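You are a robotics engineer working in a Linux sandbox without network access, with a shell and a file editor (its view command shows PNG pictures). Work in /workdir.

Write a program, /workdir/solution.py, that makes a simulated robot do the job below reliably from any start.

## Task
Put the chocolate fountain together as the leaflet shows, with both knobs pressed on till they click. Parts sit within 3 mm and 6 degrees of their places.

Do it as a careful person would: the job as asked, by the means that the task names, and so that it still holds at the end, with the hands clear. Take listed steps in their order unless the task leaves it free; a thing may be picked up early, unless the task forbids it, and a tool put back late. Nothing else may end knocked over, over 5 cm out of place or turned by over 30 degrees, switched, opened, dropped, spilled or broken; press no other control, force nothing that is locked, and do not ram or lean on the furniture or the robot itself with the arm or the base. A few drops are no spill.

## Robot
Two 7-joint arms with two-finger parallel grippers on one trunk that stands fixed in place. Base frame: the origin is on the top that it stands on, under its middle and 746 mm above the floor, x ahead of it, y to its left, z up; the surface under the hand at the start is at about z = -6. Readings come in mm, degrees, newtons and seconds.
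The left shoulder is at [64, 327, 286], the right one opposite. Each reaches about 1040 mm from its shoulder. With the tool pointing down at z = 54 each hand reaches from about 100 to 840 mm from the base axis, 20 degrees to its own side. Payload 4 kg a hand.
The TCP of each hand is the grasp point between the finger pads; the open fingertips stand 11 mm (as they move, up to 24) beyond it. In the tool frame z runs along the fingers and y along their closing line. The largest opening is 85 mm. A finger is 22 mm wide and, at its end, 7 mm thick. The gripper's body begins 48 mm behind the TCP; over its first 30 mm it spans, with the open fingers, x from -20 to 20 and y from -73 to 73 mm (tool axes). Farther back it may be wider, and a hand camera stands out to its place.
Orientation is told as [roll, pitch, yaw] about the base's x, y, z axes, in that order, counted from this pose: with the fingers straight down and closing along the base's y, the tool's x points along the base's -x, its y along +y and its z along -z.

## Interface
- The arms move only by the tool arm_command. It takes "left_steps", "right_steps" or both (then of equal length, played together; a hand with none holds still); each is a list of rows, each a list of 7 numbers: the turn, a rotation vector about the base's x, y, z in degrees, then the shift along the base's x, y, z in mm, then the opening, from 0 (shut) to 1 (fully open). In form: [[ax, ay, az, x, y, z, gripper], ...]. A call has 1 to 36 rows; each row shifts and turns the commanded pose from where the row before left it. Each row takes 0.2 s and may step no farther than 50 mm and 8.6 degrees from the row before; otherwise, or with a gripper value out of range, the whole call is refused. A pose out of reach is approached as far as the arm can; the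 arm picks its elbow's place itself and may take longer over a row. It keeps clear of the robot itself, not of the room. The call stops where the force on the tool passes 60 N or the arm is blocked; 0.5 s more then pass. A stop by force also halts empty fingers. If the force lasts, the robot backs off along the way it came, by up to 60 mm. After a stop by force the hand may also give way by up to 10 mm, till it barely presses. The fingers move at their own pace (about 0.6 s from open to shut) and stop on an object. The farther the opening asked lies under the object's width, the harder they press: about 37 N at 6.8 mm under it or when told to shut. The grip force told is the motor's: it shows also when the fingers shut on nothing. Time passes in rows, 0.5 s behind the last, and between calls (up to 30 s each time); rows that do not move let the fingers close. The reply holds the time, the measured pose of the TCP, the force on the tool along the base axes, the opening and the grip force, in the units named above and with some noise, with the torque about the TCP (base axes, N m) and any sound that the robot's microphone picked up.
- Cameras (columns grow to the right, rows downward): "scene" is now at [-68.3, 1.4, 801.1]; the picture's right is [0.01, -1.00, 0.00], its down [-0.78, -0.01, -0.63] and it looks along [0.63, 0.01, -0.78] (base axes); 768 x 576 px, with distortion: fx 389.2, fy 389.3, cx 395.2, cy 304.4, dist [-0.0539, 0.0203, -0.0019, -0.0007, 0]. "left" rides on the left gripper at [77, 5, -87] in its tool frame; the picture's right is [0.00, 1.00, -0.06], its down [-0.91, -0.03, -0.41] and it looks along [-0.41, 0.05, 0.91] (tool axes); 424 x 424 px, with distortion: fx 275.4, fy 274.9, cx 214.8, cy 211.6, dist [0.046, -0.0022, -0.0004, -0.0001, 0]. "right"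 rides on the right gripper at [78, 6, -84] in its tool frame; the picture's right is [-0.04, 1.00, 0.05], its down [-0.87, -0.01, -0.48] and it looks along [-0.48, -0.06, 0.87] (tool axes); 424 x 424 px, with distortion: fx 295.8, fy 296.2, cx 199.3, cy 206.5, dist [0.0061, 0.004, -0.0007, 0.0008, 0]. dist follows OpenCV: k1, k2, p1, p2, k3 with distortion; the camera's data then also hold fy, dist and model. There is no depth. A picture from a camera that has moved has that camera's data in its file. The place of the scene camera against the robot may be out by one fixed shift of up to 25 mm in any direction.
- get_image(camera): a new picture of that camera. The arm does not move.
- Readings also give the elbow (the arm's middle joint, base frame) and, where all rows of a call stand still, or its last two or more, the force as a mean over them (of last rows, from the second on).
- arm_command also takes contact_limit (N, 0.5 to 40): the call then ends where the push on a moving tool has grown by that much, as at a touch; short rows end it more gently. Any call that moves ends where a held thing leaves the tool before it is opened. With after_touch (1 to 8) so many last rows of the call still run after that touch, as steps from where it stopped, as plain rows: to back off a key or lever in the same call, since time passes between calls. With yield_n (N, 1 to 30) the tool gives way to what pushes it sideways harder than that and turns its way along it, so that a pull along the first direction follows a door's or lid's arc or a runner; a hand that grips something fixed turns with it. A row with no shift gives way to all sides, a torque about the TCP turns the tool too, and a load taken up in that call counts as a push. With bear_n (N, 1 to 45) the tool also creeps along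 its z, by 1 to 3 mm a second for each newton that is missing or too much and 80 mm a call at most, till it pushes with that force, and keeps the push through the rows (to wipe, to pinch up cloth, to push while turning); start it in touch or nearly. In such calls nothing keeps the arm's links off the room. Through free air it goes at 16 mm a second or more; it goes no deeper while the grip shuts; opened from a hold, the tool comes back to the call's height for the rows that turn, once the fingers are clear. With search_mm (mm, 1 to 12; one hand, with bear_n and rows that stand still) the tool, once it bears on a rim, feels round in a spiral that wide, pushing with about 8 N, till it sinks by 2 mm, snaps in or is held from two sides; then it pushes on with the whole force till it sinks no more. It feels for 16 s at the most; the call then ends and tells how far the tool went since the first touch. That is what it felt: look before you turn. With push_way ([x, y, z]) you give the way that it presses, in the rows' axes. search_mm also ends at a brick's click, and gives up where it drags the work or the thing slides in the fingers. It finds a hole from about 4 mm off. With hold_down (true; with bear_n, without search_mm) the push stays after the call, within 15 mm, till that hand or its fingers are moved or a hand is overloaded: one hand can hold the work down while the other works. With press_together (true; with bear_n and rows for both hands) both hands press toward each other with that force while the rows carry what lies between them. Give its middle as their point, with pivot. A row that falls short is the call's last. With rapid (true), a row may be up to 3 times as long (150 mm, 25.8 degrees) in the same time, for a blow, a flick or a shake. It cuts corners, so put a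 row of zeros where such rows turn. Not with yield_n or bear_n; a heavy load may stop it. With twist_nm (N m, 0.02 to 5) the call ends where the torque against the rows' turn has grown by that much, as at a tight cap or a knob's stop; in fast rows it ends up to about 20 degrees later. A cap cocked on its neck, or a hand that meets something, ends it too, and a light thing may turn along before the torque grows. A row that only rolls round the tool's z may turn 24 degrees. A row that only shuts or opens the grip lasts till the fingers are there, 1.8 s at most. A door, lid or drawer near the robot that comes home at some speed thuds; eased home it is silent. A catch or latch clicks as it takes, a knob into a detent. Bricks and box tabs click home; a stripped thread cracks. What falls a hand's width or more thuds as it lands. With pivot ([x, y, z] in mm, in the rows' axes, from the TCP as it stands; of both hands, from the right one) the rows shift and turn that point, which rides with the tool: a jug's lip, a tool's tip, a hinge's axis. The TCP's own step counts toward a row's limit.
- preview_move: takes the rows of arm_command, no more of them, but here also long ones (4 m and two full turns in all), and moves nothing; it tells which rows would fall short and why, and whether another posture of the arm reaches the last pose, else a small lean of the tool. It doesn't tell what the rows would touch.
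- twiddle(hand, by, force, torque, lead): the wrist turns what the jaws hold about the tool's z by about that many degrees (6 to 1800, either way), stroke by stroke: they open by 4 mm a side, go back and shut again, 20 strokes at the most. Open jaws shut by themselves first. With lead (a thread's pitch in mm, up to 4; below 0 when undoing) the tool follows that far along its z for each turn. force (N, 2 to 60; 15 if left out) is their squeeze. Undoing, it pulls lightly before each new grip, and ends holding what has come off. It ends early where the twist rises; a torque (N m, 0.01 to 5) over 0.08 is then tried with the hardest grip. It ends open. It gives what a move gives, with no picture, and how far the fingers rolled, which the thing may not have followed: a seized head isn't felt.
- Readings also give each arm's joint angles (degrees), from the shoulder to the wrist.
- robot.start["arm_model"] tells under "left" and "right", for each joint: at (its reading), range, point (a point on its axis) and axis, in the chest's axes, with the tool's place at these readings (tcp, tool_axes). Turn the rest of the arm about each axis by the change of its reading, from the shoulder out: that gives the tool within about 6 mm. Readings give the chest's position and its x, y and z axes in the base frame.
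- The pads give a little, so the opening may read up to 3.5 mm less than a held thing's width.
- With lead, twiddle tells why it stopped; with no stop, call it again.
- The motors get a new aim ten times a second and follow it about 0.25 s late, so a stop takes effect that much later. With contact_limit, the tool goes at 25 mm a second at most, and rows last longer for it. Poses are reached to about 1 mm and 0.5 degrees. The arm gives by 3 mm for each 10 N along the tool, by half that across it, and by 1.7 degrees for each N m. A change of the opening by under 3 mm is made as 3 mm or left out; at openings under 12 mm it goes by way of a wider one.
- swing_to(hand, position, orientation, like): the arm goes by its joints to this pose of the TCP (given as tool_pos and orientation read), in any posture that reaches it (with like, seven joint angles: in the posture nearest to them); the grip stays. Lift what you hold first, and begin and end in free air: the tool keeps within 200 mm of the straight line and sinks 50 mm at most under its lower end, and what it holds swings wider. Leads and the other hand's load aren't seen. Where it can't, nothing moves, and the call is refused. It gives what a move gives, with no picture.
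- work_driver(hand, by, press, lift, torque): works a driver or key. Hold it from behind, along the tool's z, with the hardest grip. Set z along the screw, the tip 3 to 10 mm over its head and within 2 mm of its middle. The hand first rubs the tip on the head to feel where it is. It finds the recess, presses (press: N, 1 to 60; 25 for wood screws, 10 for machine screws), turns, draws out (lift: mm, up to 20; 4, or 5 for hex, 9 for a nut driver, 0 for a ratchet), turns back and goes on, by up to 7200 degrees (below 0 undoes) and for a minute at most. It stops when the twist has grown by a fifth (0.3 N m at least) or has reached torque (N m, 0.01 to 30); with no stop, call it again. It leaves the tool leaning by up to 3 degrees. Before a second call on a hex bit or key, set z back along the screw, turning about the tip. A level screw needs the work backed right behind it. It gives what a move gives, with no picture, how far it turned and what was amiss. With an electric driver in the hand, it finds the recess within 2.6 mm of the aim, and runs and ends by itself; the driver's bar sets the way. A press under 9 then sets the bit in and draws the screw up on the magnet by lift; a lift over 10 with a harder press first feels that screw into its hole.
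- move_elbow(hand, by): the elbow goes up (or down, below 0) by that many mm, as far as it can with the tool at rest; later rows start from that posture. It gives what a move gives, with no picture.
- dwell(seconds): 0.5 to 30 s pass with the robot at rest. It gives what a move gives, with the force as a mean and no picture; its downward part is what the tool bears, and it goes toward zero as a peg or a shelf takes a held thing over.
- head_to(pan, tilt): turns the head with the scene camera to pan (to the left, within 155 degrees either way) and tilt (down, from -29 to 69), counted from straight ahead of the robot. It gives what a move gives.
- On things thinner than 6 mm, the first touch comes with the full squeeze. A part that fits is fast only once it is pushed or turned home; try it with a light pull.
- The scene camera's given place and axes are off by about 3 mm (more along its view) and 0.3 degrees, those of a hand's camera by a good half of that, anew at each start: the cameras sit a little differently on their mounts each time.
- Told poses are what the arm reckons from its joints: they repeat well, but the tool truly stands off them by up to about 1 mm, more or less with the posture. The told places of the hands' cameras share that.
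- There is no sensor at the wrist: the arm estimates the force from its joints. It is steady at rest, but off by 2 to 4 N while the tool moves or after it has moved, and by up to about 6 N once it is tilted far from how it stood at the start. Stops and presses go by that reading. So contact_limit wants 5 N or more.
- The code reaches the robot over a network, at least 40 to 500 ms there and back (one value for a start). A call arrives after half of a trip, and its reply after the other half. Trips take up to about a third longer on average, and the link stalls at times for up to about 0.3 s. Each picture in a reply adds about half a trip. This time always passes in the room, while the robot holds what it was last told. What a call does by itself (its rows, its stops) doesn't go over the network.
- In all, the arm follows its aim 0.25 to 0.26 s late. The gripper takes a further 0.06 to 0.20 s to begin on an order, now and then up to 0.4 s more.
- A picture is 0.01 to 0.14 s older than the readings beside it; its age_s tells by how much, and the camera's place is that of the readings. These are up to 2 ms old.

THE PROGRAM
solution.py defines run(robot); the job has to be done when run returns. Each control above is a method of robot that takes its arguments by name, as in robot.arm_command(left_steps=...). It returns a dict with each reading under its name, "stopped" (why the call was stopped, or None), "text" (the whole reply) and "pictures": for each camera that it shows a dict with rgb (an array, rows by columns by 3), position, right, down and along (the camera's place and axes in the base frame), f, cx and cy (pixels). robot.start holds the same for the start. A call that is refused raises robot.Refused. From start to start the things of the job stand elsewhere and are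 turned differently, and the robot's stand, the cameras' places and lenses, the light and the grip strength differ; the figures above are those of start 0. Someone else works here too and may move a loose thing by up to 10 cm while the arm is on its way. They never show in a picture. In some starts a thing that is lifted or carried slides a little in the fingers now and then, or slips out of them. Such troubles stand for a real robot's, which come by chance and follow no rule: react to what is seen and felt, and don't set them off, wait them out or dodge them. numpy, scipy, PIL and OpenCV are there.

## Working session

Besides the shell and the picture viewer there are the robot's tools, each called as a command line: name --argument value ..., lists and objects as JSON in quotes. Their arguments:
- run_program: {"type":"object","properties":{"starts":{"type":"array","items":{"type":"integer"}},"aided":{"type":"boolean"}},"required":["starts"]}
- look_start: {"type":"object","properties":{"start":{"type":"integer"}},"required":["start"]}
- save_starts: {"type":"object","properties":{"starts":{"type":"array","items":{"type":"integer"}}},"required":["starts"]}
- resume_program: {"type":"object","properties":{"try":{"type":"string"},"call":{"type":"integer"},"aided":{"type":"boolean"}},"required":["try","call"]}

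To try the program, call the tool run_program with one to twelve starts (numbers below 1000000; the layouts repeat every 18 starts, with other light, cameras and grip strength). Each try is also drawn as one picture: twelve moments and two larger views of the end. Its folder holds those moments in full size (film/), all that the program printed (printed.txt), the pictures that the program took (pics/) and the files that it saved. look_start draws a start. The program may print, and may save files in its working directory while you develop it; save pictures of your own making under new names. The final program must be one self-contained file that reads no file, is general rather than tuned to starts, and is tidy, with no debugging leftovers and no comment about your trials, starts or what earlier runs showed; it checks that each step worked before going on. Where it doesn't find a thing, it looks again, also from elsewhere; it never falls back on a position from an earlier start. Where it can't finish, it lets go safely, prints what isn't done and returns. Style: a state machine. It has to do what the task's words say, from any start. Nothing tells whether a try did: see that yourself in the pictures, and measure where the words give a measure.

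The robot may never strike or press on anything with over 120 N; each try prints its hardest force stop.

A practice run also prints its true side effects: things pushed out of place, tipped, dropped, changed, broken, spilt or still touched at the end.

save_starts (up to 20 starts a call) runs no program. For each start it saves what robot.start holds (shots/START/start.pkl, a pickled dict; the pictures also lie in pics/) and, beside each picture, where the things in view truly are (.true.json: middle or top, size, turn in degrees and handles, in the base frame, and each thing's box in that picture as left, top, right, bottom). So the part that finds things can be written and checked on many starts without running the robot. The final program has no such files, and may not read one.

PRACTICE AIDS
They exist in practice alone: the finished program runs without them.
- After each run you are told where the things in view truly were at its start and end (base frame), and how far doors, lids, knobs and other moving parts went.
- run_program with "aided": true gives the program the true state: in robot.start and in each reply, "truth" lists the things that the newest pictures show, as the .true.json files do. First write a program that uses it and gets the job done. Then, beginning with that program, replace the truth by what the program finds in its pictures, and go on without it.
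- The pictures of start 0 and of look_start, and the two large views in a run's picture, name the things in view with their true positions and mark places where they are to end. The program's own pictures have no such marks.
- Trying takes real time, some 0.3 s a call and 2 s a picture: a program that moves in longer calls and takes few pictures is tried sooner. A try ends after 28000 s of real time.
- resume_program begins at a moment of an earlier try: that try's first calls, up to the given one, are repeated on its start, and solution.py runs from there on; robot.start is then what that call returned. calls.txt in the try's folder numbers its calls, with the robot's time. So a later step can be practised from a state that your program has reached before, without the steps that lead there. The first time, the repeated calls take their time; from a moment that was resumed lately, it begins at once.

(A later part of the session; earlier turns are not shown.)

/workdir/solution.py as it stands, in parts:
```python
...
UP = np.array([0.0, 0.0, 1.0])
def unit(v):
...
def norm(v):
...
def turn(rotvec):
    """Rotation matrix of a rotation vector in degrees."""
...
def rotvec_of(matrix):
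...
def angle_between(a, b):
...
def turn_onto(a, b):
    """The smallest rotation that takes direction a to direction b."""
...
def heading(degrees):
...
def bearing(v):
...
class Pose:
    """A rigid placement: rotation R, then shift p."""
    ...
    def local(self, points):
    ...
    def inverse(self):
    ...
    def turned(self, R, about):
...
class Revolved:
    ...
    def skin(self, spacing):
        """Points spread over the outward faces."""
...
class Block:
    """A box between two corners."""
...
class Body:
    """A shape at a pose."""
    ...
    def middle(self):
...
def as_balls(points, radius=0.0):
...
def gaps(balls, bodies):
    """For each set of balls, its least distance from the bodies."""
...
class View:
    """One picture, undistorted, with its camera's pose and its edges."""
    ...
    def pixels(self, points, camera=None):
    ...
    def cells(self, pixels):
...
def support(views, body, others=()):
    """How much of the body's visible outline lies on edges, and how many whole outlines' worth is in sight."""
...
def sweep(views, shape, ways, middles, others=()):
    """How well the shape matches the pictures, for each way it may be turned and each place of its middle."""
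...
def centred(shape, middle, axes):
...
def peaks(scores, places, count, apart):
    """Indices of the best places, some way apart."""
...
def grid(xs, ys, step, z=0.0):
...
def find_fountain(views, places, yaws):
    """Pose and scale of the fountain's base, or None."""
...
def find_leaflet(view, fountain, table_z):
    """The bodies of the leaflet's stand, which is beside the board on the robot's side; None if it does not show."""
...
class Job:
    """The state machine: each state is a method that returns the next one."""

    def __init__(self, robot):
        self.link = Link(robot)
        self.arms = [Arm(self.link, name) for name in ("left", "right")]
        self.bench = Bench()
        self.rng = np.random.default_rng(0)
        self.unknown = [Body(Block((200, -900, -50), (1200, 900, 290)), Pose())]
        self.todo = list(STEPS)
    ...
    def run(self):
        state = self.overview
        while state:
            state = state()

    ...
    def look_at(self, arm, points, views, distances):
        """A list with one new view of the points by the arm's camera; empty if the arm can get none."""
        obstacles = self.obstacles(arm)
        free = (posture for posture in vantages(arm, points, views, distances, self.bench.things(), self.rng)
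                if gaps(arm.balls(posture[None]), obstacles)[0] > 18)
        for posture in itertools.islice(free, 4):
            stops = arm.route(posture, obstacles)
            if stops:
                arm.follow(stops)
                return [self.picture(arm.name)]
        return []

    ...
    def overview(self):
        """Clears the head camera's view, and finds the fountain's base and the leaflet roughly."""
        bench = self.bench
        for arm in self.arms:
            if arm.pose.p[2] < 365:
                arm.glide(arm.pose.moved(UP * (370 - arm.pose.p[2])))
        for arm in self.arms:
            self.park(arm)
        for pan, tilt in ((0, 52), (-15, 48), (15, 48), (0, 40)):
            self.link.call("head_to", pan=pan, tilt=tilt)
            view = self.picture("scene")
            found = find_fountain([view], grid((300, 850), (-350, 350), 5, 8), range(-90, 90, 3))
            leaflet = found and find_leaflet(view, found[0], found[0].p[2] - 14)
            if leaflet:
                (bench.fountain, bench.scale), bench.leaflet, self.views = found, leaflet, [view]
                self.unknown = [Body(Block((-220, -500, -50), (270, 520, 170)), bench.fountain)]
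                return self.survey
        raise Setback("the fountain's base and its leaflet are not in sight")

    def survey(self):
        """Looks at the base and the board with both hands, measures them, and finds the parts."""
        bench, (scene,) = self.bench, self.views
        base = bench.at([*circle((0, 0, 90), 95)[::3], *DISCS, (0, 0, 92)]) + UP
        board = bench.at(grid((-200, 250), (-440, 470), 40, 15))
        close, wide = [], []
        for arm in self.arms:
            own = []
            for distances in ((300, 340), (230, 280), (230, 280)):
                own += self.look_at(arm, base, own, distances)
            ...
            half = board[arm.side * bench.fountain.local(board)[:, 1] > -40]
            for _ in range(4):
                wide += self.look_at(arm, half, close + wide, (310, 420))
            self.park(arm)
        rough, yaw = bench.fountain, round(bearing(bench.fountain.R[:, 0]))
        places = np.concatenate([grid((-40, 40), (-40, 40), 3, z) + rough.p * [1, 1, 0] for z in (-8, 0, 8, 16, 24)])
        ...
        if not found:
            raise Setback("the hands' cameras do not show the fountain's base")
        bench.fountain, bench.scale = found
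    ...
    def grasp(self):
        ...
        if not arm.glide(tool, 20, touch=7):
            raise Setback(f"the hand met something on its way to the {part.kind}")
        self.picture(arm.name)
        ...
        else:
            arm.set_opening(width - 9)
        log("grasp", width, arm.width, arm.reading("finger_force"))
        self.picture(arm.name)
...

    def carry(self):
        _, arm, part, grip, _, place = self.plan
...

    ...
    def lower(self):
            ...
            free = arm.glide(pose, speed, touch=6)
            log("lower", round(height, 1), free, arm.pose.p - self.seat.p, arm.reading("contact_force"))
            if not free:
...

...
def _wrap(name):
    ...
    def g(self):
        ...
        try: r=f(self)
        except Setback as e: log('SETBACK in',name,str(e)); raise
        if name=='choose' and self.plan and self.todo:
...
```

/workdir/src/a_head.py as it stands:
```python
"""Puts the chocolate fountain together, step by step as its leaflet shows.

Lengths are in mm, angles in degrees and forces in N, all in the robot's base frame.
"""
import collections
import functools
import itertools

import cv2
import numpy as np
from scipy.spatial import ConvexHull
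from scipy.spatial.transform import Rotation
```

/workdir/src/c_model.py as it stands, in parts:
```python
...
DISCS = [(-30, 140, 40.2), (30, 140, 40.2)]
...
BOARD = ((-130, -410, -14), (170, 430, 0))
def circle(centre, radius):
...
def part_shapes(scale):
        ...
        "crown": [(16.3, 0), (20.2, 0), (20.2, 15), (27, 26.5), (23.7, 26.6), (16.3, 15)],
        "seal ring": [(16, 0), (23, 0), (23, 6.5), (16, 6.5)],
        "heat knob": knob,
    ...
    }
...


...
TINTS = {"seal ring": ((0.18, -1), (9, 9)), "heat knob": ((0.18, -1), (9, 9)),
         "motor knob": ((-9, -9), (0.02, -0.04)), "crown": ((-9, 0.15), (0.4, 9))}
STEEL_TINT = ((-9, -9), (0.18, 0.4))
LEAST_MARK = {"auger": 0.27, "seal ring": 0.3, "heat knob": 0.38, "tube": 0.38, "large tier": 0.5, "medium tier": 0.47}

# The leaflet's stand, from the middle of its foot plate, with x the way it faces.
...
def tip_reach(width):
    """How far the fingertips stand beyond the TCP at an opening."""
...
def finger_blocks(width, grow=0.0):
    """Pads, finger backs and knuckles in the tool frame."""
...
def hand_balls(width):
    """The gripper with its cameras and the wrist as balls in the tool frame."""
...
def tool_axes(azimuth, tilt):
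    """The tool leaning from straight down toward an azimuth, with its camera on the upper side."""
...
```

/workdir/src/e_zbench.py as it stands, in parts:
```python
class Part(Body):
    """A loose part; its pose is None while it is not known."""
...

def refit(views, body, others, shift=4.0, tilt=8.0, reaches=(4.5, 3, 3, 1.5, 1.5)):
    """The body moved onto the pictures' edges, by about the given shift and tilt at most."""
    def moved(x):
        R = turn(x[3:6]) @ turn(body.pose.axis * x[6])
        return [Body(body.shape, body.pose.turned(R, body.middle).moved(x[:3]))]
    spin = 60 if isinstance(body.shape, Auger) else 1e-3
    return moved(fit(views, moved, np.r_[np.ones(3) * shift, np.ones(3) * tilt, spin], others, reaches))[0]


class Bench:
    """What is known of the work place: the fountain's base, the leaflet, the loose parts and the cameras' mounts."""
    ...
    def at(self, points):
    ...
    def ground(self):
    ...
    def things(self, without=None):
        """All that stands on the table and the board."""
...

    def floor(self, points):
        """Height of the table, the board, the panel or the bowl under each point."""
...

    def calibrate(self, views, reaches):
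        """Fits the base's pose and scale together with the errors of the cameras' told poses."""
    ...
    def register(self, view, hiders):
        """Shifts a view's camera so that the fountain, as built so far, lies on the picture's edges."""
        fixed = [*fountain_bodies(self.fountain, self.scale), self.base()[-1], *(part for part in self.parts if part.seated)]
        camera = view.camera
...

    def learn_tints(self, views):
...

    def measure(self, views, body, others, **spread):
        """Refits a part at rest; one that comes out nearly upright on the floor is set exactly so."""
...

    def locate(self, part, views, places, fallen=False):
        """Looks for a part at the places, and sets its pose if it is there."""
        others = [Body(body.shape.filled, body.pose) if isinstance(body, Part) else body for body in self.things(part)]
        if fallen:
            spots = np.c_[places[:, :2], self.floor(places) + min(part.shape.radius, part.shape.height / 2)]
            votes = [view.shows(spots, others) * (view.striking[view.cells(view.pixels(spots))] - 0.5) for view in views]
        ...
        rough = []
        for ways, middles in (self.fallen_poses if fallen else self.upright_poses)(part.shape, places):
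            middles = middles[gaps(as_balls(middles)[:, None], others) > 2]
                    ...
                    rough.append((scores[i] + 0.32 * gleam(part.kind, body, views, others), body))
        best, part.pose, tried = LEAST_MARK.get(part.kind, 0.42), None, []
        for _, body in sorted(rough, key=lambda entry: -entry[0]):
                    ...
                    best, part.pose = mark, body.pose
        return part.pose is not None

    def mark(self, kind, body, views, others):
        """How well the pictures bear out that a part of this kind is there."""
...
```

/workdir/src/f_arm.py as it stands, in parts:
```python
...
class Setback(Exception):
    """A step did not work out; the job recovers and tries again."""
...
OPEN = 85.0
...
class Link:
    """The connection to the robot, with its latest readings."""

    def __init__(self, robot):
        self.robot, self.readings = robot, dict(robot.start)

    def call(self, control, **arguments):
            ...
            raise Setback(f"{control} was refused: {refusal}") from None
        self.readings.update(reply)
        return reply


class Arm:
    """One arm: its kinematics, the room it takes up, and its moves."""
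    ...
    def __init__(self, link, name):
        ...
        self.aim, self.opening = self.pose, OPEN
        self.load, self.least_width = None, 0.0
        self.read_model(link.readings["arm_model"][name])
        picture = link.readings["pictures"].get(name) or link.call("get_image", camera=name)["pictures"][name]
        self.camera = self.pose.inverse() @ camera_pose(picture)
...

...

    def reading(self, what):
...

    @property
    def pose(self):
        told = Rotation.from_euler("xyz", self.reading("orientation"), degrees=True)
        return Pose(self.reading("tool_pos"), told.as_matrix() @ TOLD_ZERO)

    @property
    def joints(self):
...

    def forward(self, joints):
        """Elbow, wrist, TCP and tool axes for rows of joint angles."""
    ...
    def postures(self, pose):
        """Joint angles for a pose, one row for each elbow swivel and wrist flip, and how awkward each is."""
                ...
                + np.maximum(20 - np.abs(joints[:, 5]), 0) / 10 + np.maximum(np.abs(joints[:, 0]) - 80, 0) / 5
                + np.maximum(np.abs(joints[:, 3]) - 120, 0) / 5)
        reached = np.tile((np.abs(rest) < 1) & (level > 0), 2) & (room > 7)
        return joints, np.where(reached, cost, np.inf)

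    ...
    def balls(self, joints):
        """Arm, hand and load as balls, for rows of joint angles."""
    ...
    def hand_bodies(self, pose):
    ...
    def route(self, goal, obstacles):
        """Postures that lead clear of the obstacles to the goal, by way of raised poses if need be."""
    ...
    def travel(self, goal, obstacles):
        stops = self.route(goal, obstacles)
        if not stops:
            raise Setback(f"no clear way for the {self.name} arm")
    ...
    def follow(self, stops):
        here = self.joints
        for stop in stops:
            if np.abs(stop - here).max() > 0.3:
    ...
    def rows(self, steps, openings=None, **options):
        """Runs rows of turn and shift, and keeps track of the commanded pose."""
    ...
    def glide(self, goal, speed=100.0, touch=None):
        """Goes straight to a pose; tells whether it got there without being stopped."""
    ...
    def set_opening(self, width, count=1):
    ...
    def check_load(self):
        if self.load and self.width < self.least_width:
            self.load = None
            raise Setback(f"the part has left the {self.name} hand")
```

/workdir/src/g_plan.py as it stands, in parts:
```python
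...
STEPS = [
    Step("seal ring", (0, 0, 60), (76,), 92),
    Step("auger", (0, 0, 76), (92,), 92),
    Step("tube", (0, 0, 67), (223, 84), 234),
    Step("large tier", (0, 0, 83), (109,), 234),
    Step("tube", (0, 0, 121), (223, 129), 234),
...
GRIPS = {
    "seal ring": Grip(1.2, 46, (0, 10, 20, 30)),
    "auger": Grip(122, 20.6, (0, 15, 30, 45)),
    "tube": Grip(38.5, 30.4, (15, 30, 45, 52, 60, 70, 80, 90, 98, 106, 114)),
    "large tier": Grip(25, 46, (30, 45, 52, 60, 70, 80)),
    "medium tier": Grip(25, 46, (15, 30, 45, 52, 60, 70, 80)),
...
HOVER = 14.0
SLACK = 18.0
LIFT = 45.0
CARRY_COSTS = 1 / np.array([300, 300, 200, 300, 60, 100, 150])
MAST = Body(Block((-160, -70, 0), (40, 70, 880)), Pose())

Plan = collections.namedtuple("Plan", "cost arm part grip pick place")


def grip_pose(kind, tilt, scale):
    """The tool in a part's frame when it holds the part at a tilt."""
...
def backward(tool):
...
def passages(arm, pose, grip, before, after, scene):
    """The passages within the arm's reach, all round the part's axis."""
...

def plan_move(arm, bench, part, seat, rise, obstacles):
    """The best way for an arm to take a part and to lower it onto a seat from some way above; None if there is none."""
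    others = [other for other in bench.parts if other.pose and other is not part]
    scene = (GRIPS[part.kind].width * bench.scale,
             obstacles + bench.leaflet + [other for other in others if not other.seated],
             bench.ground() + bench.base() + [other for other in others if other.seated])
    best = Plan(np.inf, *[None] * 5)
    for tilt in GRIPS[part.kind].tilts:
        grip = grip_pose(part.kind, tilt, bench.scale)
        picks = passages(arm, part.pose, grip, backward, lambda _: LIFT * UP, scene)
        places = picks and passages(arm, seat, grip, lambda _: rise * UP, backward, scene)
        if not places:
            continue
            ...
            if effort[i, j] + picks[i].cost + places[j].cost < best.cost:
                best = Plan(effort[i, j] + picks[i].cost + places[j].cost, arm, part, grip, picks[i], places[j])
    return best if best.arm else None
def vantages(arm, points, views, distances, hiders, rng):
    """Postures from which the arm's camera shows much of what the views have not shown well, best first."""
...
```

```bash
cd /workdir && cp -r src /tmp/src_v1 && python3 - <<'E'
import re
def sub(f,a,b):
    s=open(f).read(); assert s.count(a)==1,(f,a,s.count(a)); open(f,'w').write(s.replace(a,b))
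sub('src/a_head.py','import itertools\n','import itertools\nimport re\n')
f='src/e_zbench.py'
sub(f,'''def refit(views, body, others, shift=4.0, tilt=8.0, reaches=(4.5, 3, 3, 1.5, 1.5)):
    """The body moved onto the pictures' edges, by about the given shift and tilt at most."""
    def moved(x):
        R = turn(x[3:6]) @ turn(body.pose.axis * x[6])
        return [Body(body.shape, body.pose.turned(R, body.middle).moved(x[:3]))]
''','''def refit(views, body, others, shift=4.0, tilt=8.0, reaches=(4.5, 3, 3, 1.5, 1.5), axes=np.eye(3)):
    """The body moved onto the pictures' edges, by about the given shift and tilt at most."""
    def moved(x):
        R = turn(axes @ x[3:6]) @ turn(body.pose.axis * x[6])
        return [Body(body.shape, body.pose.turned(R, body.middle).moved(axes @ x[:3]))]
''')
sub(f,'''    def floor(self, points):''','''    def loose(self):
        return [part for part in self.parts if part.pose and not part.seated]

    def lost(self):
        return [part for part in self.parts if not part.pose]

    def tower(self):
        return [part for part in self.parts if part.seated]

    def floor(self, points):''')
sub(f,"self.base()[-1], *(part for part in self.parts if part.seated)]","self.base()[-1], *self.tower()]")
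sub(f,'''    def measure(self, views''','''    def propped_poses(self, shape, places):
        """Ways and middles for a part that rests aslant."""
        spots = np.c_[places[:, :2], self.floor(places)]
        slants = [turn([0, tilt, 0]) for tilt in ((60, 70, 80, 100, 110, 120) if isinstance(shape, Auger) else (15, 32, 50, 72))]
        return [([turn(UP * yaw) @ slant for yaw in range(0, 360, 10 if isinstance(shape, Auger) else 24)],
                 spots - UP * ((shape.skin(8) - shape.middle) @ slant[2]).min()) for slant in slants]

    def measure(self, views''')
sub(f,'''    def locate(self, part, views, places, fallen=False):
        """Looks for a part at the places, and sets its pose if it is there."""''','''    def take_stock(self, views, places, seat=None, kind=None):
        """Forgets the parts that the views show to be gone, and looks for all lost ones: at a seat, then at the places."""
        for part in self.loose():
            others = self.things(part)
            if support(views, part, others)[1] > 1.2:
                body = self.measure(views, part, others, shift=2, tilt=3)
                part.pose = body.pose if self.mark(part.kind, body, views, others) > least_mark(part.kind) - 0.08 else None
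        for part in [part for part in self.lost() if part.kind == kind][:1]:
            self.locate_over(part, views, seat)
        for poses in (self.upright_poses, self.fallen_poses, self.propped_poses):
            for part in self.lost():
                self.locate(part, views, places, poses)

    def locate_over(self, part, views, seat):
        """Looks for a part on its seat or caught above it, and sets its pose if it is there."""
        others, heights = self.things(part), np.arange(0, seat.rise, 1.5)
        scores = sweep(views, part.shape, [np.eye(3)], seat.pose.p + part.shape.middle + heights[:, None] * UP)[0]
        starts = [seat.pose.moved(UP * heights[i]) @ Pose(R=turn(UP * spin))
                  for i in [0, *peaks(scores, heights[:, None], 2, 5)]
                  for spin in range(0, 360, 90 if isinstance(part.shape, Auger) else 360)]
        bodies = [refit(views, Body(part.shape, pose), others, 1.5, 3) for pose in starts]
        marks = [self.mark(part.kind, body, views, others) for body in bodies]
        log("over", part.kind, len(views), np.array(marks), bodies[np.argmax(marks)].pose.p - seat.pose.p, angle_between(bodies[np.argmax(marks)].pose.axis, UP))
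        part.pose = bodies[np.argmax(marks)].pose if max(marks) > least_mark(part.kind) else None

    def locate(self, part, views, places, poses):
        """Looks for a part in some poses at the places, and sets its pose if it is there."""''')
sub(f,"        if fallen:\n","        if poses != self.upright_poses:\n")
sub(f,"(self.fallen_poses if fallen else self.upright_poses)(part.shape, places)","poses(part.shape, places)")
sub(f,"LEAST_MARK.get(part.kind, 0.42)","least_mark(part.kind)")
sub(f,'''        return part.pose is not None
''','''        log("locate", part.kind, poses.__name__, best, part.pose and part.middle, part.pose and angle_between(part.pose.axis, UP), quiet=True)

    def locate_held(self, kind, view, body, tool):
        """A part as it now sits between the pads, where it may have slid and tipped; None if it does not show."""
        others, rough = self.things(), []
        slides = grid((-16, 17), (-16, 17), 2) @ tool.R.T[[0, 2, 1]]
        for tilt in range(-40, 41, 4):
            pose = body.pose.turned(turn(tilt * tool.R[:, 1]), tool([0, 0, 12]))
            middles = pose(body.shape.middle) + slides
            scores = sweep([view], body.shape, [pose.R], middles)[0]
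            rough.append((scores.max(), centred(body.shape, middles[scores.argmax()], pose.R)))
        starts = [body, *(start for _, start in sorted(rough, key=lambda entry: -entry[0])[:4])]
        bodies = [refit([view], start, others, (2, 1, 2), (1, 2.5, 1), (6, 4.5, 3, 3, 1.5, 1.5), tool.R) for start in starts]
        marks = [self.mark(kind, found, [view], others) + 0.03 * (found is bodies[0]) for found in bodies]
        log("held", np.array(marks), (bodies[np.argmax(marks)].middle - body.middle) @ tool.R, rotvec_of(turn_onto(body.pose.axis, bodies[np.argmax(marks)].pose.axis)) @ tool.R)
        return bodies[np.argmax(marks)] if max(marks) > least_mark(kind) - 0.08 else None

    def locate_held_ring(self, view, ring, tool, width):
        """The ring, squeezed oval, where the picture shows its colour between the pads; None if it does not show."""
        outer, wall = ring.shape.radius, ring.shape.length[0]
        across = (width - wall) / 2
        oval = np.array(circle((0, 0, 0), 1)) * [1.8 * (outer - wall / 2) - 0.8 * across, across, 0]
        way = unit(np.cross(tool.R[:, 1], ring.pose.axis))
        axes = np.array([way, tool.R[:, 1], ring.pose.axis])
        slides = np.arange(-12, 12.5, 0.5)
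        points = np.array([ring.middle + slides[:, None, None] * way + oval @ turn([0, tilt, 0]) @ axes
                           for tilt in range(-50, 51, 10)])
        colours = np.maximum(view.rgb[view.cells(view.pixels(points))], 0) + 6
        redness = np.log(colours[..., 0] / colours[..., 1]) - self.board_tints[view.name][0]
        shares = np.mean(redness > TINTS["seal ring"][0][0], axis=2).max(axis=0)
        log("held ring", shares.max(), slides[shares > shares.max() - 0.04].mean())
        if shares.max() < 0.55:
            return None
        return Body(ring.shape, ring.pose.moved(way * slides[shares > shares.max() - 0.04].mean()))
''')
f='src/c_model.py'
sub(f,'''LEAST_MARK = {"auger": 0.27, "seal ring": 0.3, "heat knob": 0.38, "tube": 0.38, "large tier": 0.5, "medium tier": 0.47}
''','''

def least_mark(kind):
    """How well the pictures must bear a part out."""
    return {"auger": 0.27, "seal ring": 0.3, "heat knob": 0.38, "tube": 0.38, "large tier": 0.5,
            "medium tier": 0.47}.get(kind, 0.42)

''')
f='src/f_arm.py'
sub(f,'''    """The connection to the robot, with its latest readings."""''','''    """The connection to the robot, with its latest readings and the sounds heard."""''')
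sub(f,"self.robot, self.readings = robot, dict(robot.start)","self.robot, self.readings, self.sounds = robot, dict(robot.start), []")
sub(f,"        self.readings.update(reply)\n","        self.readings.update(reply)\n        self.sounds += re.findall(\"snap|click|pop\", str(reply.get(\"heard\")))\n")
sub(f,"        self.load, self.least_width = None, 0.0\n","        self.load, self.least_width = None, 0.0\n        self.goal, self.shunned = self.joints, []\n")
sub(f,"                + np.maximum(np.abs(joints[:, 3]) - 120, 0) / 5)\n","                + np.maximum(np.abs(joints[:, 3]) - 120, 0) / 5\n                + sum(1.5 * (np.abs(joints - posture).max(axis=1) < 30) for posture in self.shunned))\n")
sub(f,"        stops = self.route(goal, obstacles)\n","        self.goal, stops = goal, self.route(goal, obstacles)\n")
sub(f,"        here = self.joints\n","        self.goal, here = stops[-1], self.joints\n")
sub(f,'''    def forward(self, joints):''','''    @property
    def held(self):
        return Body(self.load.shape, self.pose @ self.load.pose)

    def forward(self, joints):''')
f='src/g_plan.py'
sub(f,'''Plan = collections.namedtuple("Plan", "cost arm part grip pick place")
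''','''# Where a part is to be set down from a rise above it, past rims at some heights over that pose.
Target = collections.namedtuple("Target", "pose rise rims")
Plan = collections.namedtuple("Plan", "cost arm part grip pick")
''')
sub(f,'''def plan_move(arm, bench, part, seat, rise, obstacles):
    """The best way for an arm to take a part and to lower it onto a seat from some way above; None if there is none."""
    others = [other for other in bench.parts if other.pose and other is not part]
    scene = (GRIPS[part.kind].width * bench.scale,
             obstacles + bench.leaflet + [other for other in others if not other.seated],
             bench.ground() + bench.base() + [other for other in others if other.seated])
    best = Plan(np.inf, *[None] * 5)
    for tilt in GRIPS[part.kind].tilts:
        grip = grip_pose(part.kind, tilt, bench.scale)
        picks = passages(arm, part.pose, grip, backward, lambda _: LIFT * UP, scene)
        places = picks and passages(arm, seat, grip, lambda _: rise * UP, backward, scene)
''','''def nearest_passage(arm, options):
    """The best of the passages from the arm's present posture; None if none is clear."""
    best, least = None, np.inf
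    for passage in sorted(options, key=lambda option: option.awkwardness):
        effort = np.abs(passage.postures[0] - arm.joints) @ CARRY_COSTS
        if effort + passage.awkwardness < least and effort + passage.cost < least:
            best, least = passage, effort + passage.cost
    return best


def plan_move(arm, part, lift, target, scale, scene):
    """The best way for an arm to take a part so that it can be set down on the target; None if there is none."""
    best = Plan(np.inf, *[None] * 4)
    for tilt in GRIPS[part.kind].tilts:
        grip = grip_pose(part.kind, tilt, scale)
        picks = passages(arm, part.pose, grip, backward, lambda _: lift * UP, scene)
        places = picks and passages(arm, target.pose, grip, lambda _: target.rise * UP, backward, scene)
''')
sub(f,"arm, part, grip, picks[i], places[j])","arm, part, grip, picks[i])")
E
cat > src/h_job.py <<'E'
# ------------------------------------------------------------------- the job

PATIENCE = 10
NUDGES = [np.zeros(3), np.zeros(3), *(1.4 * heading(a) for a in (0, 180, 90, 270))]
PRESSES = (14, 19, 24, 29, 34, 39, 45, 45)


class Job:
    """The state machine: each state is a method that returns the next one."""

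    def __init__(self, robot):
        self.link = Link(robot)
        self.arms = [Arm(self.link, name) for name in ("left", "right")]
        self.bench = Bench()
        self.rng = np.random.default_rng(0)
        self.todo = list(STEPS)
        self.arm, self.part, self.plan, self.target = self.arms[0], None, None, None
        self.unseen = [Body(Block((200, -900, -50), (1200, 900, 290)), Pose())]
        self.scene_view = self.last_seen = self.trouble = None
        self.shift = np.zeros(3)
        self.snags = []
        self.setbacks = self.searches = self.carries = self.blocks = 0

    def run(self):
        state = self.overview
        while state:
            try:
                state = state()
            except Setback as setback:
                self.trouble, self.setbacks = setback, self.setbacks + 1
                state = self.recover if self.setbacks < PATIENCE + 4 else self.report

    # --- helpers

    @property
    def step(self):
        return self.todo[0]

    @property
    def seat(self):
        _, seat, rims, top = self.step
        top, *rims = (np.array([top, *rims]) - seat[2]) * self.bench.scale
        return Target(Pose(self.bench.at(seat)), top + HOVER, rims)

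    @property
    def clicked(self):
        return bool(self.link.sounds) and self.link.sounds[-1] != "pop"

    def sits(self, part):
        offset = part.middle - self.seat.pose(part.shape.middle)
        return norm(offset) < 3 and angle_between(part.pose.axis, UP) < 5

    def width(self, part):
        return GRIPS[part.kind].width * self.bench.scale

    def lift(self, part):
        """How far a part must go straight up to be free."""
        offset = part.pose.p - self.seat.pose.p
        return max(LIFT, self.seat.rise - offset[2]) if norm(offset[:2]) < 25 else LIFT

    def other(self, arm):
        return self.arms[arm is self.arms[0]]

    def obstacles(self, arm):
        other = self.other(arm)
        known = self.bench.things() + self.bench.ground() if self.bench.fountain else []
        return [MAST, *other.bodies(other.joints), *self.unseen, *known]

    def scene(self, arm, part, width):
        """The hand's opening at a part, what the hand must keep away from, and what its fingers may come close to."""
        bench, other = self.bench, self.other(arm)
        loose = [body for body in bench.loose() if body is not part]
        return (width, [MAST, *other.bodies(other.rest), *self.snags, *bench.leaflet, *loose],
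                bench.ground() + bench.base() + bench.tower())

    def targets(self, part, direct=True):
        """Where a part may go: its seat, else a free spot on the board from which it can be taken anew."""
        bench = self.bench
        if direct:
            yield self.seat
        spots = bench.at(grid((-60, 101), (-340, 361), 20))
        room = gaps(as_balls(spots + 20 * UP, part.shape.radius)[:, None], bench.things() + self.snags)
        for i in peaks((room + self.rng.uniform(0, 15, len(room))) * (room > 10), spots, 4, 80):
            yield Target(Pose(spots[i]), LIFT, [])

    def park(self, arm):
        if np.abs(arm.joints - arm.rest).max() > 8:
            arm.travel(arm.rest, self.obstacles(arm))

    def picture(self, name):
        picture = self.link.call("get_image", camera=name)["pictures"][name]
        blockers = [body for arm in self.arms
                    for body in (arm.hand_bodies(arm.pose) if arm.name == name else arm.bodies(arm.joints))]
        return View(picture, name, self.bench.mounts, blockers)

    def look_at(self, arm, points, views, distances):
        """A list with one new view of the points by the arm's camera; empty if the arm can get none."""
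        self.arm, obstacles = arm, self.obstacles(arm)
        free = (posture for posture in vantages(arm, points, views, distances, self.bench.things(), self.rng)
                if gaps(arm.balls(posture[None]), obstacles)[0] > 18)
        for posture in itertools.islice(free, 4):
            stops = arm.route(posture, obstacles)
            if stops:
                arm.follow(stops)
                return [self.picture(arm.name)]
        return []

    def look_at_part(self):
        """Measures the chosen part anew from where the hand is; gives the pose in which to grip it."""
        bench, part, pick = self.bench, self.part, self.plan.pick
        view, others = self.picture(self.arm.name), bench.things(part)
        body = bench.measure([view], part, others, shift=2, tilt=3, reaches=(6, 4.5, 3, 1.5, 1.5))
        log("look", bench.mark(part.kind, body, [view], others), body.middle - part.middle, angle_between(body.pose.axis, part.pose.axis))
        if bench.mark(part.kind, body, [view], others) < least_mark(part.kind) - 0.05:
            part.pose = None
            raise Setback(f"the {part.kind} is not where it was")
        part.pose = body.pose
        return Pose(part.pose.p, turn_onto(pick.pose.axis, part.pose.axis) @ pick.pose.R) @ self.plan.grip

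    def tool_over_target(self, height):
        """The tool's pose that holds the part squarely at a height over its target."""
        held, target = self.arm.held.pose, self.target.pose
        foot = target.p - self.shift + NUDGES[self.blocks] + UP * height
        return Pose(foot, turn_onto(held.axis, target.axis) @ held.R) @ self.arm.load.pose.inverse()

    def height_over_target(self):
        return (self.arm.held.pose.p + self.shift - self.target.pose.p)[2]

    # --- states

    def overview(self):
        """Clears the head camera's view, and finds the fountain's base and the leaflet roughly."""
        bench = self.bench
        for arm in self.arms:
            if arm.pose.p[2] < 365:
                arm.glide(arm.pose.moved(UP * (370 - arm.pose.p[2])))
        for arm in self.arms:
            self.park(arm)
        bench.mounts["scene"] = Pose()
        for pan, tilt in np.roll([(0, 52), (-15, 48), (15, 48), (0, 40)], -self.setbacks, axis=0).tolist():
            self.link.call("head_to", pan=pan, tilt=tilt)
            view = self.picture("scene")
            found = find_fountain([view], grid((300, 850), (-350, 350), 5, 8), range(-90, 90, 3))
            leaflet = found and find_leaflet(view, found[0], found[0].p[2] - 14)
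            if leaflet:
                (bench.fountain, bench.scale), bench.leaflet, self.scene_view = found, leaflet, view
                self.unseen = [Body(Block((-220, -500, -50), (270, 520, 170)), bench.fountain)]
                return self.survey
        raise Setback("the fountain's base and its leaflet are not in sight")

    def survey(self):
        """Looks at the base and the board with both hands, measures them, and finds the parts."""
        bench, scene = self.bench, self.scene_view
        base = bench.at([*circle((0, 0, 90), 95)[::3], *DISCS, (0, 0, 92)]) + UP
        board = bench.at(grid((-200, 250), (-440, 470), 40, 15))
        close, wide = [], []
        for arm in self.arms:
            own = []
            for distances in ((300, 340), (230, 280), (230, 280)):
                own += self.look_at(arm, base, own, distances)
            close += own
            half = board[arm.side * bench.fountain.local(board)[:, 1] > -40]
            for _ in range(4):
                wide += self.look_at(arm, half, close + wide, (310, 420))
            self.park(arm)
        rough, yaw = bench.fountain, round(bearing(bench.fountain.R[:, 0]))
        places = np.concatenate([grid((-40, 40), (-40, 40), 3, z) + rough.p * [1, 1, 0] for z in (-8, 0, 8, 16, 24)])
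        found = find_fountain(close[::2], places, range(yaw - 8, yaw + 9))
        if not found:
            raise Setback("the hands' cameras do not show the fountain's base")
        bench.fountain, bench.scale = found
        bench.mounts["scene"] = Pose((bench.fountain.p - rough.p) @ scene.told.R)
        views = [scene, *close, *wide]
        bench.calibrate(views, (9, 6, 4.5, 3, 2.25, 1.5))
        bench.leaflet = find_leaflet(scene, bench.fountain, bench.at(BOARD[0])[2]) or bench.leaflet
        bench.learn_tints(views)
        bench.parts = [Part(kind, shape) for kind, shape in part_shapes(bench.scale).items()
                       for step in STEPS if step.kind == kind]
        bench.take_stock(views, bench.at(grid((-240, 280), (-500, 520), 3.5)))
        bench.calibrate(views, (2.25, 1.5, 1.5))
        self.unseen, self.searches = [], 1
        return self.choose

    def choose(self):
        """Counts a step as done once its part sits; else picks the part, the hand and the grip for it."""
        if not self.todo:
            return self.finish
        bench = self.bench
        ready = [part for part in bench.loose() if part.kind == self.step.kind]
        for self.part in filter(self.sits, ready):
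            return self.press if "knob" in self.step.kind and not self.clicked else self.advance
        if self.setbacks >= PATIENCE:
            return self.finish
        if bench.lost() and self.searches < (2 if ready else 5):
            return self.search
        if not ready:
            self.trouble = f"the {self.step.kind} is nowhere to be seen"
            return self.finish
        for target in self.targets(ready[0]):
            plans = [plan_move(arm, part, self.lift(part), target, bench.scale, self.scene(arm, part, self.width(part)))
                     for arm in self.arms for part in ready]
            self.plan = min(filter(None, plans), key=lambda plan: plan.cost, default=None)
            if self.plan:
                self.arm, self.part, self.last_seen = self.plan.arm, self.plan.part, self.plan.part.middle
                return self.reach
        self.snags, self.last_seen, ready[0].pose = [], ready[0].middle, None
        raise Setback(f"there is no way to take the {self.step.kind}")

    def search(self):
        """Looks again for the lost parts: first where one was last, then all round."""
        bench, seat = self.bench, self.seat
        tallest = max(2 * part.shape.reach if part.kind == "auger" else 70 for part in bench.lost())
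        self.unseen = [Body(Block((-300, -600, -50), (350, 620, tallest)), bench.fountain)]
        if self.searches == 0 and self.last_seen is not None:
            arms, looks = [self.arm], 3
            points, places = (self.last_seen + grid((-150, 151), (-150, 151), step) for step in (25, 3))
        else:
            arms, looks = self.arms, 5
            points, places = (bench.at(grid((-330, 350), (-600, 620), step)) for step in (45, 3.5))
        self.searches += 1
        points[:, 2] = bench.floor(points) + 15
        views = []
        for arm in arms:
            self.park(self.other(arm))
            if norm((points - seat.pose.p)[:, :2]).min() < 40:
                for _ in range(2):
                    views += self.look_at(arm, np.array(circle(seat.pose.p + 20 * UP, 35)), views, (220, 280))
            for _ in range(looks):
                views += self.look_at(arm, points, views, (280, 380))
            self.park(arm)
        bench.take_stock([self.picture("scene"), *views], places, seat, self.step.kind)
        self.unseen = []
        return self.choose

    def reach(self):
        """Brings the open hand before the part."""
        arm = self.arm
        self.park(self.other(arm))
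        arm.travel(self.plan.pick.postures[0], self.obstacles(arm))
        return self.grasp

    def grasp(self):
        """Closes in on the part, looking at it on the way, grips it and lifts it."""
        arm, part, width = self.arm, self.part, self.width(self.part)
        tool = self.look_at_part()
        arm.set_opening(width + SLACK)
        for distance in (35, 0):
            if not arm.glide(tool.moved(-distance * tool.axis), 20, touch=7):
                self.snags += [Body(pad, arm.pose.moved(3 * tool.axis)) for pad in finger_blocks(arm.width)[:2]]
                part.pose = None
                raise Setback(f"the hand met something on its way to the {part.kind}")
            tool = self.look_at_part()
        if part.kind == "seal ring":
            arm.glide(tool.moved(-(1 + 0.5 * min(self.setbacks, 3)) * part.pose.axis), 10)
            arm.set_opening(width - RING_SQUEEZE, 8)
            arm.least_width = 0.0
        else:
            arm.glide(tool, 10)
            arm.set_opening(width - SQUEEZE)
            arm.least_width = width - 0.6 * SQUEEZE
        log("grasp", width, arm.width, arm.reading("finger_force"))
        lifted, pose, part.pose = tool.moved(UP * self.lift(part)), part.pose, None
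        if not arm.least_width < arm.width < width + 3:
            raise Setback(f"the fingers have not closed on the {part.kind}")
        arm.load = Body(part.shape, (tool if part.kind == "seal ring" else arm.pose).inverse() @ pose)
        self.searches, self.carries, self.snags = 0, 0, []
        self.link.sounds.clear()
        arm.glide(lifted, 25, touch=15)
        return self.inspect

    def inspect(self):
        """Sees how the lifted part sits in the fingers."""
        self.look_at_load(self.picture(self.arm.name))
        return self.carry

    def look_at_load(self, view):
        """Measures anew how the part sits in the fingers."""
        arm, kind = self.arm, self.part.kind
        if kind == "seal ring":
            seen = self.bench.locate_held_ring(view, arm.held, arm.pose, arm.width)
            if not seen:
                arm.load = None
        else:
            seen = self.bench.locate_held(kind, view, arm.held, arm.pose)
        if not seen:
            raise Setback(f"the {kind} does not show between the fingers")
        arm.load.pose = arm.pose.inverse() @ seen.pose

    def carry(self):
        """Takes the part over its seat, or over a free spot if it cannot be seated with this grip."""
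        arm, part = self.arm, self.part
        self.carries += 1
        scene = self.scene(arm, part, self.width(part))
        for self.target in self.targets(part, self.carries <= 3 and self.setbacks < PATIENCE):
            rise = self.target.rise * UP
            place = nearest_passage(arm, passages(arm, self.target.pose, arm.load.pose.inverse(), lambda _: rise, backward, scene))
            if place:
                log("carry", self.target.pose.p, place.cost)
                self.shift, self.blocks = np.zeros(3), 0
                arm.travel(place.postures[0], self.obstacles(arm))
                return self.align
        raise Setback(f"there is no way to set the {part.kind} down")

    def align(self):
        """Sees the held part and the fountain in one picture, so that the camera's errors cancel."""
        view = self.picture(self.arm.name)
        self.look_at_load(view)
        view.shift = self.shift
        self.bench.register(view, [self.arm.held])
        self.shift = view.shift
        log("align", self.shift, self.height_over_target())
        return self.lower

    def lower(self):
        """Lowers the part to just above the next rim, or gently past it, or onto its seat."""
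        arm, height, ring = self.arm, self.height_over_target(), self.part.kind == "seal ring"
        rim = max((rim for rim in self.target.rims if rim < height + 1), default=None)
        if rim is None:
            stages, then = [(3, 12), (1.5 if ring else -8, 4)], self.release
        elif height > rim + 9:
            stages, then = [(rim + 5, 25)], self.align
        elif ring and arm.opening < self.width(self.part) - RING_SQUEEZE / 2:
            stages, then = [(rim + 1, 8)], self.ease
        else:
            stages, then = [(rim - 4, 5)], self.lower
        for goal, speed in [(height, 15), *stages]:
            if not arm.glide(self.tool_over_target(goal), speed, touch=6):
                log("touch", self.height_over_target(), goal, arm.reading("contact_force"))
                return self.release if self.height_over_target() < 3 else self.retry
        return then

    def ease(self):
        """Lets the ring spring back far enough to pass over the boss."""
        self.arm.set_opening(self.width(self.part) - RING_SQUEEZE / 2 + 0.5)
        return self.lower

    def retry(self):
        """Lifts a part that has caught on something, to aim it anew."""
        if self.blocks + 1 == len(NUDGES):
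            raise Setback(f"the {self.part.kind} does not go down")
        self.blocks += 1
        self.arm.glide(self.arm.aim.moved(7 * UP), 15)
        return self.align

    def release(self):
        """Opens the fingers, with the ring's at an even height, and draws the hand back."""
        arm, part = self.arm, self.part
        log("release", self.height_over_target(), arm.reading("contact_force"))
        part.pose, self.last_seen, arm.load = arm.held.pose, arm.held.middle, None
        if part.kind == "seal ring":
            widths = np.linspace(arm.opening, OPEN, 7)
            arm.rows([np.r_[0, 0, 0, -change * arm.aim.axis] for change in np.diff(tip_reach(widths))], widths[1:])
        else:
            arm.set_opening(self.width(part) + SLACK)
        arm.glide(arm.aim.moved(backward(arm.aim)), 50)
        arm.set_opening(OPEN)
        if not self.target.rims:
            raise Setback(f"the {part.kind} had to be set aside")
        return self.verify

    def verify(self):
        """Sees where the part has come to rest."""
        view = self.picture(self.arm.name)
        self.bench.register(view, [self.part])
        self.bench.locate_over(self.part, [view], self.seat)
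        return self.choose

    def press(self):
        """Presses the knob with the shut fingertips, harder and harder till it clicks."""
        knob = self.part
        tips = Pose(UP * (knob.shape.height + tip_reach(0)), tool_axes(0, 0))
        for arm in (self.arm, self.other(self.arm)):
            way = nearest_passage(arm, passages(arm, self.seat.pose, tips, backward, backward, self.scene(arm, knob, 0)))
            if way:
                break
        else:
            raise Setback(f"there is no way to press the {knob.kind}")
        self.arm, (above, _, touching, _) = arm, way.path
        self.park(self.other(arm))
        arm.set_opening(0)
        arm.travel(way.postures[0], self.obstacles(arm))
        if arm.glide(touching.moved(5 * UP), 25, touch=7):
            arm.glide(touching.moved(-3 * UP), 5, touch=6)
            for force in PRESSES:
                if not self.clicked:
                    arm.rows([np.zeros(6)] * 7, bear_n=force)
                    log("press", force, arm.pose.p - touching.p, arm.reading("contact_force"))
        arm.glide(above, 50)
        arm.glide(Pose(arm.aim.p + above.p - arm.pose.p, above.R), 50)
        arm.set_opening(OPEN)
        if not self.clicked:
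            raise Setback(f"the {knob.kind} has not clicked")
        return self.verify

    def advance(self):
        """Goes on to the leaflet's next step."""
        self.part.seated = True
        self.todo.pop(0)
        self.link.sounds.clear()
        self.setbacks, self.searches, self.last_seen = 0, 0, None
        for arm in self.arms:
            arm.shunned.clear()
        return self.choose

    def recover(self):
        """Gets the hand clear after a setback, and goes on from what is known."""
        arm = self.arm
        arm.shunned.append(arm.goal)
        if arm.load:
            if norm((arm.held.pose.p - self.seat.pose.p)[:2]) < 25:
                rise = self.seat.rise - (arm.held.pose.p - self.seat.pose.p)[2]
                if rise > 2 and not arm.glide(arm.aim.moved(rise * UP), 25, touch=15):
                    return self.release
            return self.carry
        if arm.loss is not None:
            self.last_seen, arm.loss = arm.loss, None
        if self.part and arm.opening < self.width(self.part):
            arm.set_opening(self.width(self.part) + SLACK)
        hand = hand_balls(round(OPEN))
        poses = [arm.aim.moved(shift) for shift in (0, backward(arm.aim))]
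        here, back = gaps(np.array([np.c_[pose(hand[:, :3]), hand[:, 3]] for pose in poses]), self.obstacles(arm))
        if back > min(here, 10):
            arm.glide(poses[1], 25, touch=15)
        arm.set_opening(OPEN)
        return self.choose if self.bench.parts else self.overview if self.setbacks < 4 else self.finish

    def finish(self):
        """Takes both hands away from the work."""
        for self.arm in (self.arm, self.other(self.arm)):
            self.park(self.arm)
        return self.report

    def report(self):
        if self.todo:
            print(f"Not done: {', '.join(step.kind for step in self.todo)} ({self.trouble}).")
        else:
            print("The fountain is put together, and both knobs have clicked.")


def run(robot):
    Job(robot).run()
E
python3 - <<'E'
def sub(f,a,b):
    s=open(f).read(); assert s.count(a)==1,(f,a,s.count(a)); open(f,'w').write(s.replace(a,b))
sub('/workdir/src/g_plan.py',"LIFT = 45.0\n","LIFT = 45.0\nSQUEEZE = 10.0\nRING_SQUEEZE = 9.0\n")
f='/workdir/src/f_arm.py'
sub(f,"self.load, self.least_width = None, 0.0","self.load, self.least_width, self.loss = None, 0.0, None")
sub(f,"            self.load = None\n","            self.load, self.loss = None, self.pose.p\n")
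E
cat > dev/debug.py <<'E'


import pickle,traceback,time
np.set_printoptions(precision=2,suppress=True,linewidth=170,legacy='1.25')
_L=[]; _REC=[]; _SNAP={}; _J=[]; _TR={}
def log(*a,quiet=False):
    _L.append(('q' if quiet else '')+'[%d] '%len(_REC)+' '.join('%.2f'%x if isinstance(x,float) else str(np.round(x,2)) if isinstance(x,tuple) else str(x) for x in a))
def _pp(p): return None if p is None else (p.p.copy(),p.R.copy())
def _snap():
    if not _J or not _J[0].bench.fountain: return
    j=_J[0]; b=j.bench
    _SNAP[len(_REC)]=dict(fountain=_pp(b.fountain),scale=b.scale,mounts={k:_pp(v) for k,v in b.mounts.items()},tints=dict(b.board_tints),
        leaflet=[(x.shape.low,x.shape.high,_pp(x.pose)) for x in b.leaflet],parts=[(p.kind,_pp(p.pose),p.seated) for p in b.parts],
        load=j.arm.load and _pp(j.arm.load.pose),arm=j.arm.name,part=j.part and b.parts.index(j.part),todo=len(j.todo),state=_J[1],shift=j.shift.copy())
class _Rec:
    def __init__(s,r): s.r=r; s.Refused=r.Refused; s.start=r.start
    def __getattr__(s,k):
        def f(**a):
            try: rep=getattr(s.r,k)(**a)
            except s.Refused as e: _REC.append((k,a,str(e))); log('REFUSED',k,str(e)); raise
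            _REC.append((k,a,rep))
            if k=='get_image': _snap()
            if rep.get('heard'): log('   HEARD',rep['heard'])
            if rep.get('stopped') and 'as much as was asked' not in rep['stopped']: log('   STOP',k,rep.get('stopped'))
            return rep
        return f
def _wrap(name):
    f=getattr(Job,name)
    def g(self):
        t=time.process_time(); _J[:]=[self,name]
        try: r=f(self)
        except Setback as e: log('SETBACK in',name,str(e)); raise
        if name=='choose' and r==self.reach:
            p=self.plan; log('== plan',p.part.kind,p.arm.name,p.part.middle.round(),'tilt',round(angle_between(p.grip.axis,-UP)),'az',round(bearing((p.pick.pose@p.grip).R[:,1]))+90,'cost',float(p.pick.cost),float(p.cost),'cpu',time.process_time()-t,'clock',self.link.readings['clock'])
        if name in('survey','search'): log(name.upper(),self.bench.fountain.p,float(self.bench.scale*100),'cpu',time.process_time()-t,'lost',[p.kind for p in self.bench.lost()])
        if name=='report': log('REPORT',[s.kind for s in self.todo],self.link.readings['clock'])
        return r
    g.__name__=name
    setattr(Job,name,g)
_seen=False
for _n in list(vars(Job)):
    _seen|=_n=='overview'
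    if _seen and callable(vars(Job)[_n]) and vars(Job)[_n].__code__.co_argcount==1: _wrap(_n)
def run(robot):
    try: Job(_Rec(robot)).run()
    except Exception: log(traceback.format_exc()); print(_L[-1][-400:])
    open('log.txt','w').write('\n'.join(_L)+'\n')
    for k,a,r in _REC:
        for p in (r.get('pictures') or {}).values() if isinstance(r,dict) else (): p['rgb']=cv2.imencode('.png',np.asarray(p['rgb']))[1]
    pickle.dump((robot.start,_REC),open('rec.pkl','wb')); pickle.dump(_SNAP,open('snap.pkl','wb'))
E
python3 - <<'E'
s=open('/workdir/src/h_job.py').read()
a=s.index('    def look_at_load'); b=s.index('    def carry')
blk=s[a:b]; s=s[:a]+s[b:]
s=s.replace('    def tool_over_target',blk+'    def tool_over_target')
open('/workdir/src/h_job.py','w').write(s)
E
cat src/*.py dev/debug.py > solution.py && python3 -c "import solution" ; cat dev/lib.py dev/offline.py; df -h /workdir | tail -1; du -sh runs
```

```text
import pickle,sys,glob,json,time,os
os.environ['OPENBLAS_NUM_THREADS']='1'
sys.path.insert(0,'/workdir/dev')
from sheet import sheet
for f in sorted(glob.glob('/workdir/src/*.py')): exec(compile(open(f).read(),f,'exec'))
np.set_printoptions(precision=2,suppress=True,linewidth=170)
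def draw(v,bodies,k=2,others=()):
    im=cv2.resize(v.rgb[:,:,::-1].clip(0,255).astype(np.uint8),None,fx=k,fy=k)
    for b in bodies:
        for u in v.trace(b,[o for o in [*bodies,*others] if o is not b and not isinstance(o.shape,Wire)])[1]: cv2.circle(im,(int((u[0]+.5)*k),int((u[1]+.5)*k)),0 if k<2 else 1,(0,255,0),-1)
    return im
exec(open('/workdir/dev/lib.py').read())
def load(s,bench):
    S=pickle.load(open(glob.glob(f'/workdir/runs/00[789]_start{s}/shots.pkl')[0],'rb'))
    link=Link(type('R',(),{'start':pickle.load(open(f'/workdir/shots/{s}/start.pkl','rb'))})); arms=[Arm(link,h) for h in('left','right')]
    V={}; T={}
    for p in S:
        link.readings.update(p['state']); c=p['cam']
        V[p['name']]=View(p,c,bench.mounts,[b for a in arms for b in (a.hand_bodies(a.pose) if a.name==c else a.bodies(a.joints))])
        for t in p['truth'] or []:
            if not any(k[0]==t['name'] and norm(np.array(k[1])-t['centre'])<5 for k in T): T[(t['name'],tuple(t['centre']))]=t
    for t in json.load(open(f'/workdir/shots/{s}/pics/000_scene.true.json'))['things']:
        if not any(k[0]==t['name'] and norm(np.array(k[1])-t['centre'])<5 for k in T): T[(t['name'],tuple(t['centre']))]=t
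    V.pop('lleaf',None)
    b=[t for t in T.values() if 'board' in t['name']][0]; sc=b['size'][0]/840; R=turn(UP*(b['yaw']-90)); P=Pose(np.array([*b['centre'][:2],b['foot_top_z'][0]+14*sc])-R@[20*sc,10*sc,0],R)
    return V,list(T.values()),P,sc,arms
def setup(s):
    bench=Bench(); V,T,P,sc,arms=load(s,bench)
    fn=f'/tmp/cal{s}.pkl'
    if os.path.exists(fn):
        bench.fountain,bench.scale,m,bench.leaflet=pickle.load(open(fn,'rb')); bench.mounts.update(m)
    else:
        t=time.time()
        f0,_=find_fountain([V['scene']],grid((300,850),(-350,350),5,8),range(-90,90,3)); y=round(bearing(f0.R[:,0]))
        H=[v for n,v in V.items() if n[1]=='K']
        bench.fountain,bench.scale=find_fountain([V['lK1'],V['lK2']],np.concatenate([grid((-40,40),(-40,40),3,z)+f0.p*[1,1,0] for z in (0,8,16)]),range(y-8,y+9))
        bench.mounts['scene']=Pose((bench.fountain.p-f0.p)@V['scene'].told.R)
        bench.calibrate(list(V.values()),(9,6,4.5,3,2.25,1.5,1.5))
        bench.leaflet=find_leaflet(V['scene'],bench.fountain,bench.fountain.p[2]-14*bench.scale)
        l=[t for t in T if 'leaflet' in t['name']][0]
        print(s,'%.0fs'%(time.time()-t),f0.p-P.p,bench.fountain.p-P.p,round(bearing(bench.fountain.R[:,0])-bearing(P.R[:,0]),1),round(bench.scale/sc,4),bench.mounts['left'].p,bench.mounts['right'].p,round(min(support([v],bench.base()[0],bench.base()[1:])[0] for v in H),2),bench.leaflet[2].pose.p[:2]-l['centre'][:2])
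        pickle.dump((bench.fountain,bench.scale,bench.mounts,bench.leaflet),open(fn,'wb'))
    return bench,V,T,arms
/dev/vda        252G  2.1G   80G   3% /
633M	runs
```

run_program --starts '[54,43]' --aided true

```text
start 54: the program ran to its end; ended at 2784 s after 1685 calls; force stops 0; side effects: none; picture: runs/012_start54/film.png
truly, at the start (base frame, mm): seal ring middle [382.0, 368.0, 11.0]; auger middle [397.0, 221.0, 84.0], turned -156.0 degrees; tower tube middle [710.0, 238.0, 13.0], turned 91.0 degrees; large fountain tier middle [469.0, -183.0, 26.0], turned -5.0 degrees; tower tube middle [621.0, 152.0, 38.0], turned -125.0 degrees; medium fountain tier middle [644.0, -343.0, 26.0], turned 8.0 degrees; tower tube middle [562.0, 247.0, 38.0], turned 163.0 degrees; small fountain tier middle [668.0, -207.0, 26.0], turned -100.0 degrees; fountain crown middle [445.0, -362.0, 20.0], turned -30.0 degrees; heat knob middle [649.0, -20.0, 16.0], turned 80.0 degrees; motor knob middle [474.0, 351.0, 16.0], turned -122.0 degrees; chocolate fountain base middle [509.0, 41.0, 52.0], turned 96.0 degrees; chocolate fountain leaflet middle [238.0, 35.0, 131.0], turned 95.0 degrees; fountain work board middle [531.0, 16.0, 8.0], turned 96.0 degrees
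truly, at the end (base frame, mm): tower tube middle [513.0, 14.0, 208.0], turned 81.0 degrees; large fountain tier middle [514.0, 15.0, 107.0], turned -8.0 degrees; medium fountain tier middle [513.0, 14.0, 159.0], turned 48.0 degrees; small fountain tier middle [512.0, 13.0, 212.0], turned -62.0 degrees; fountain crown middle [512.0, 13.0, 244.0], turned 21.0 degrees; heat knob middle [470.0, 149.0, 56.0], turned 153.0 degrees; motor knob middle [528.0, 156.0, 56.0], turned -37.0 degrees
Not done: motor knob (no clear way for the right arm).

start 43: the program ran to its end; ended at 939 s after 322 calls; force stops 0; side effects: none; picture: runs/012_start43/film.png
truly, at the start (base frame, mm): seal ring middle [693.0, 352.0, 14.0]; auger middle [487.0, 217.0, 88.0], turned 29.0 degrees; tower tube middle [689.0, 59.0, 41.0], turned 1.0 degrees; large fountain tier middle [455.0, -215.0, 29.0], turned -93.0 degrees; tower tube middle [592.0, 213.0, 41.0], turned -35.0 degrees; medium fountain tier middle [658.0, -324.0, 29.0], turned 1.0 degrees; tower tube middle [536.0, 375.0, 41.0], turned 130.0 degrees; small fountain tier middle [664.0, -149.0, 29.0], turned -169.0 degrees; fountain crown middle [563.0, -355.0, 23.0], turned 5.0 degrees; heat knob middle [592.0, 354.0, 19.0], turned -12.0 degrees; motor knob middle [433.0, 377.0, 19.0], turned -111.0 degrees; chocolate fountain leaflet middle [259.0, 88.0, 134.0], turned 87.0 degrees; chocolate fountain base middle [529.0, 35.0, 55.0], turned 85.0 degrees; fountain work board middle [547.0, 6.0, 11.0], turned 85.0 degrees
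truly, at the end (base frame, mm): seal ring middle [527.0, 0.0, 72.0]; auger middle [512.0, -19.0, 91.0], turned -123.0 degrees; tower tube middle [689.0, 59.0, 41.0], turned 1.0 degrees; large fountain tier middle [455.0, -215.0, 29.0], turned -93.0 degrees; tower tube middle [592.0, 213.0, 41.0], turned -35.0 degrees; medium fountain tier middle [658.0, -324.0, 29.0], turned 1.0 degrees; tower tube middle [536.0, 375.0, 41.0], turned 130.0 degrees; small fountain tier middle [664.0, -149.0, 29.0], turned -169.0 degrees; fountain crown middle [563.0, -355.0, 23.0], turned 5.0 degrees; heat knob middle [592.0, 354.0, 19.0], turned -12.0 degrees; motor knob middle [433.0, 377.0, 19.0], turned -111.0 degrees
Not done: auger, tube, large tier, tube, medium tier, tube, small tier, crown, heat knob, motor knob (the auger is nowhere to be seen).
```

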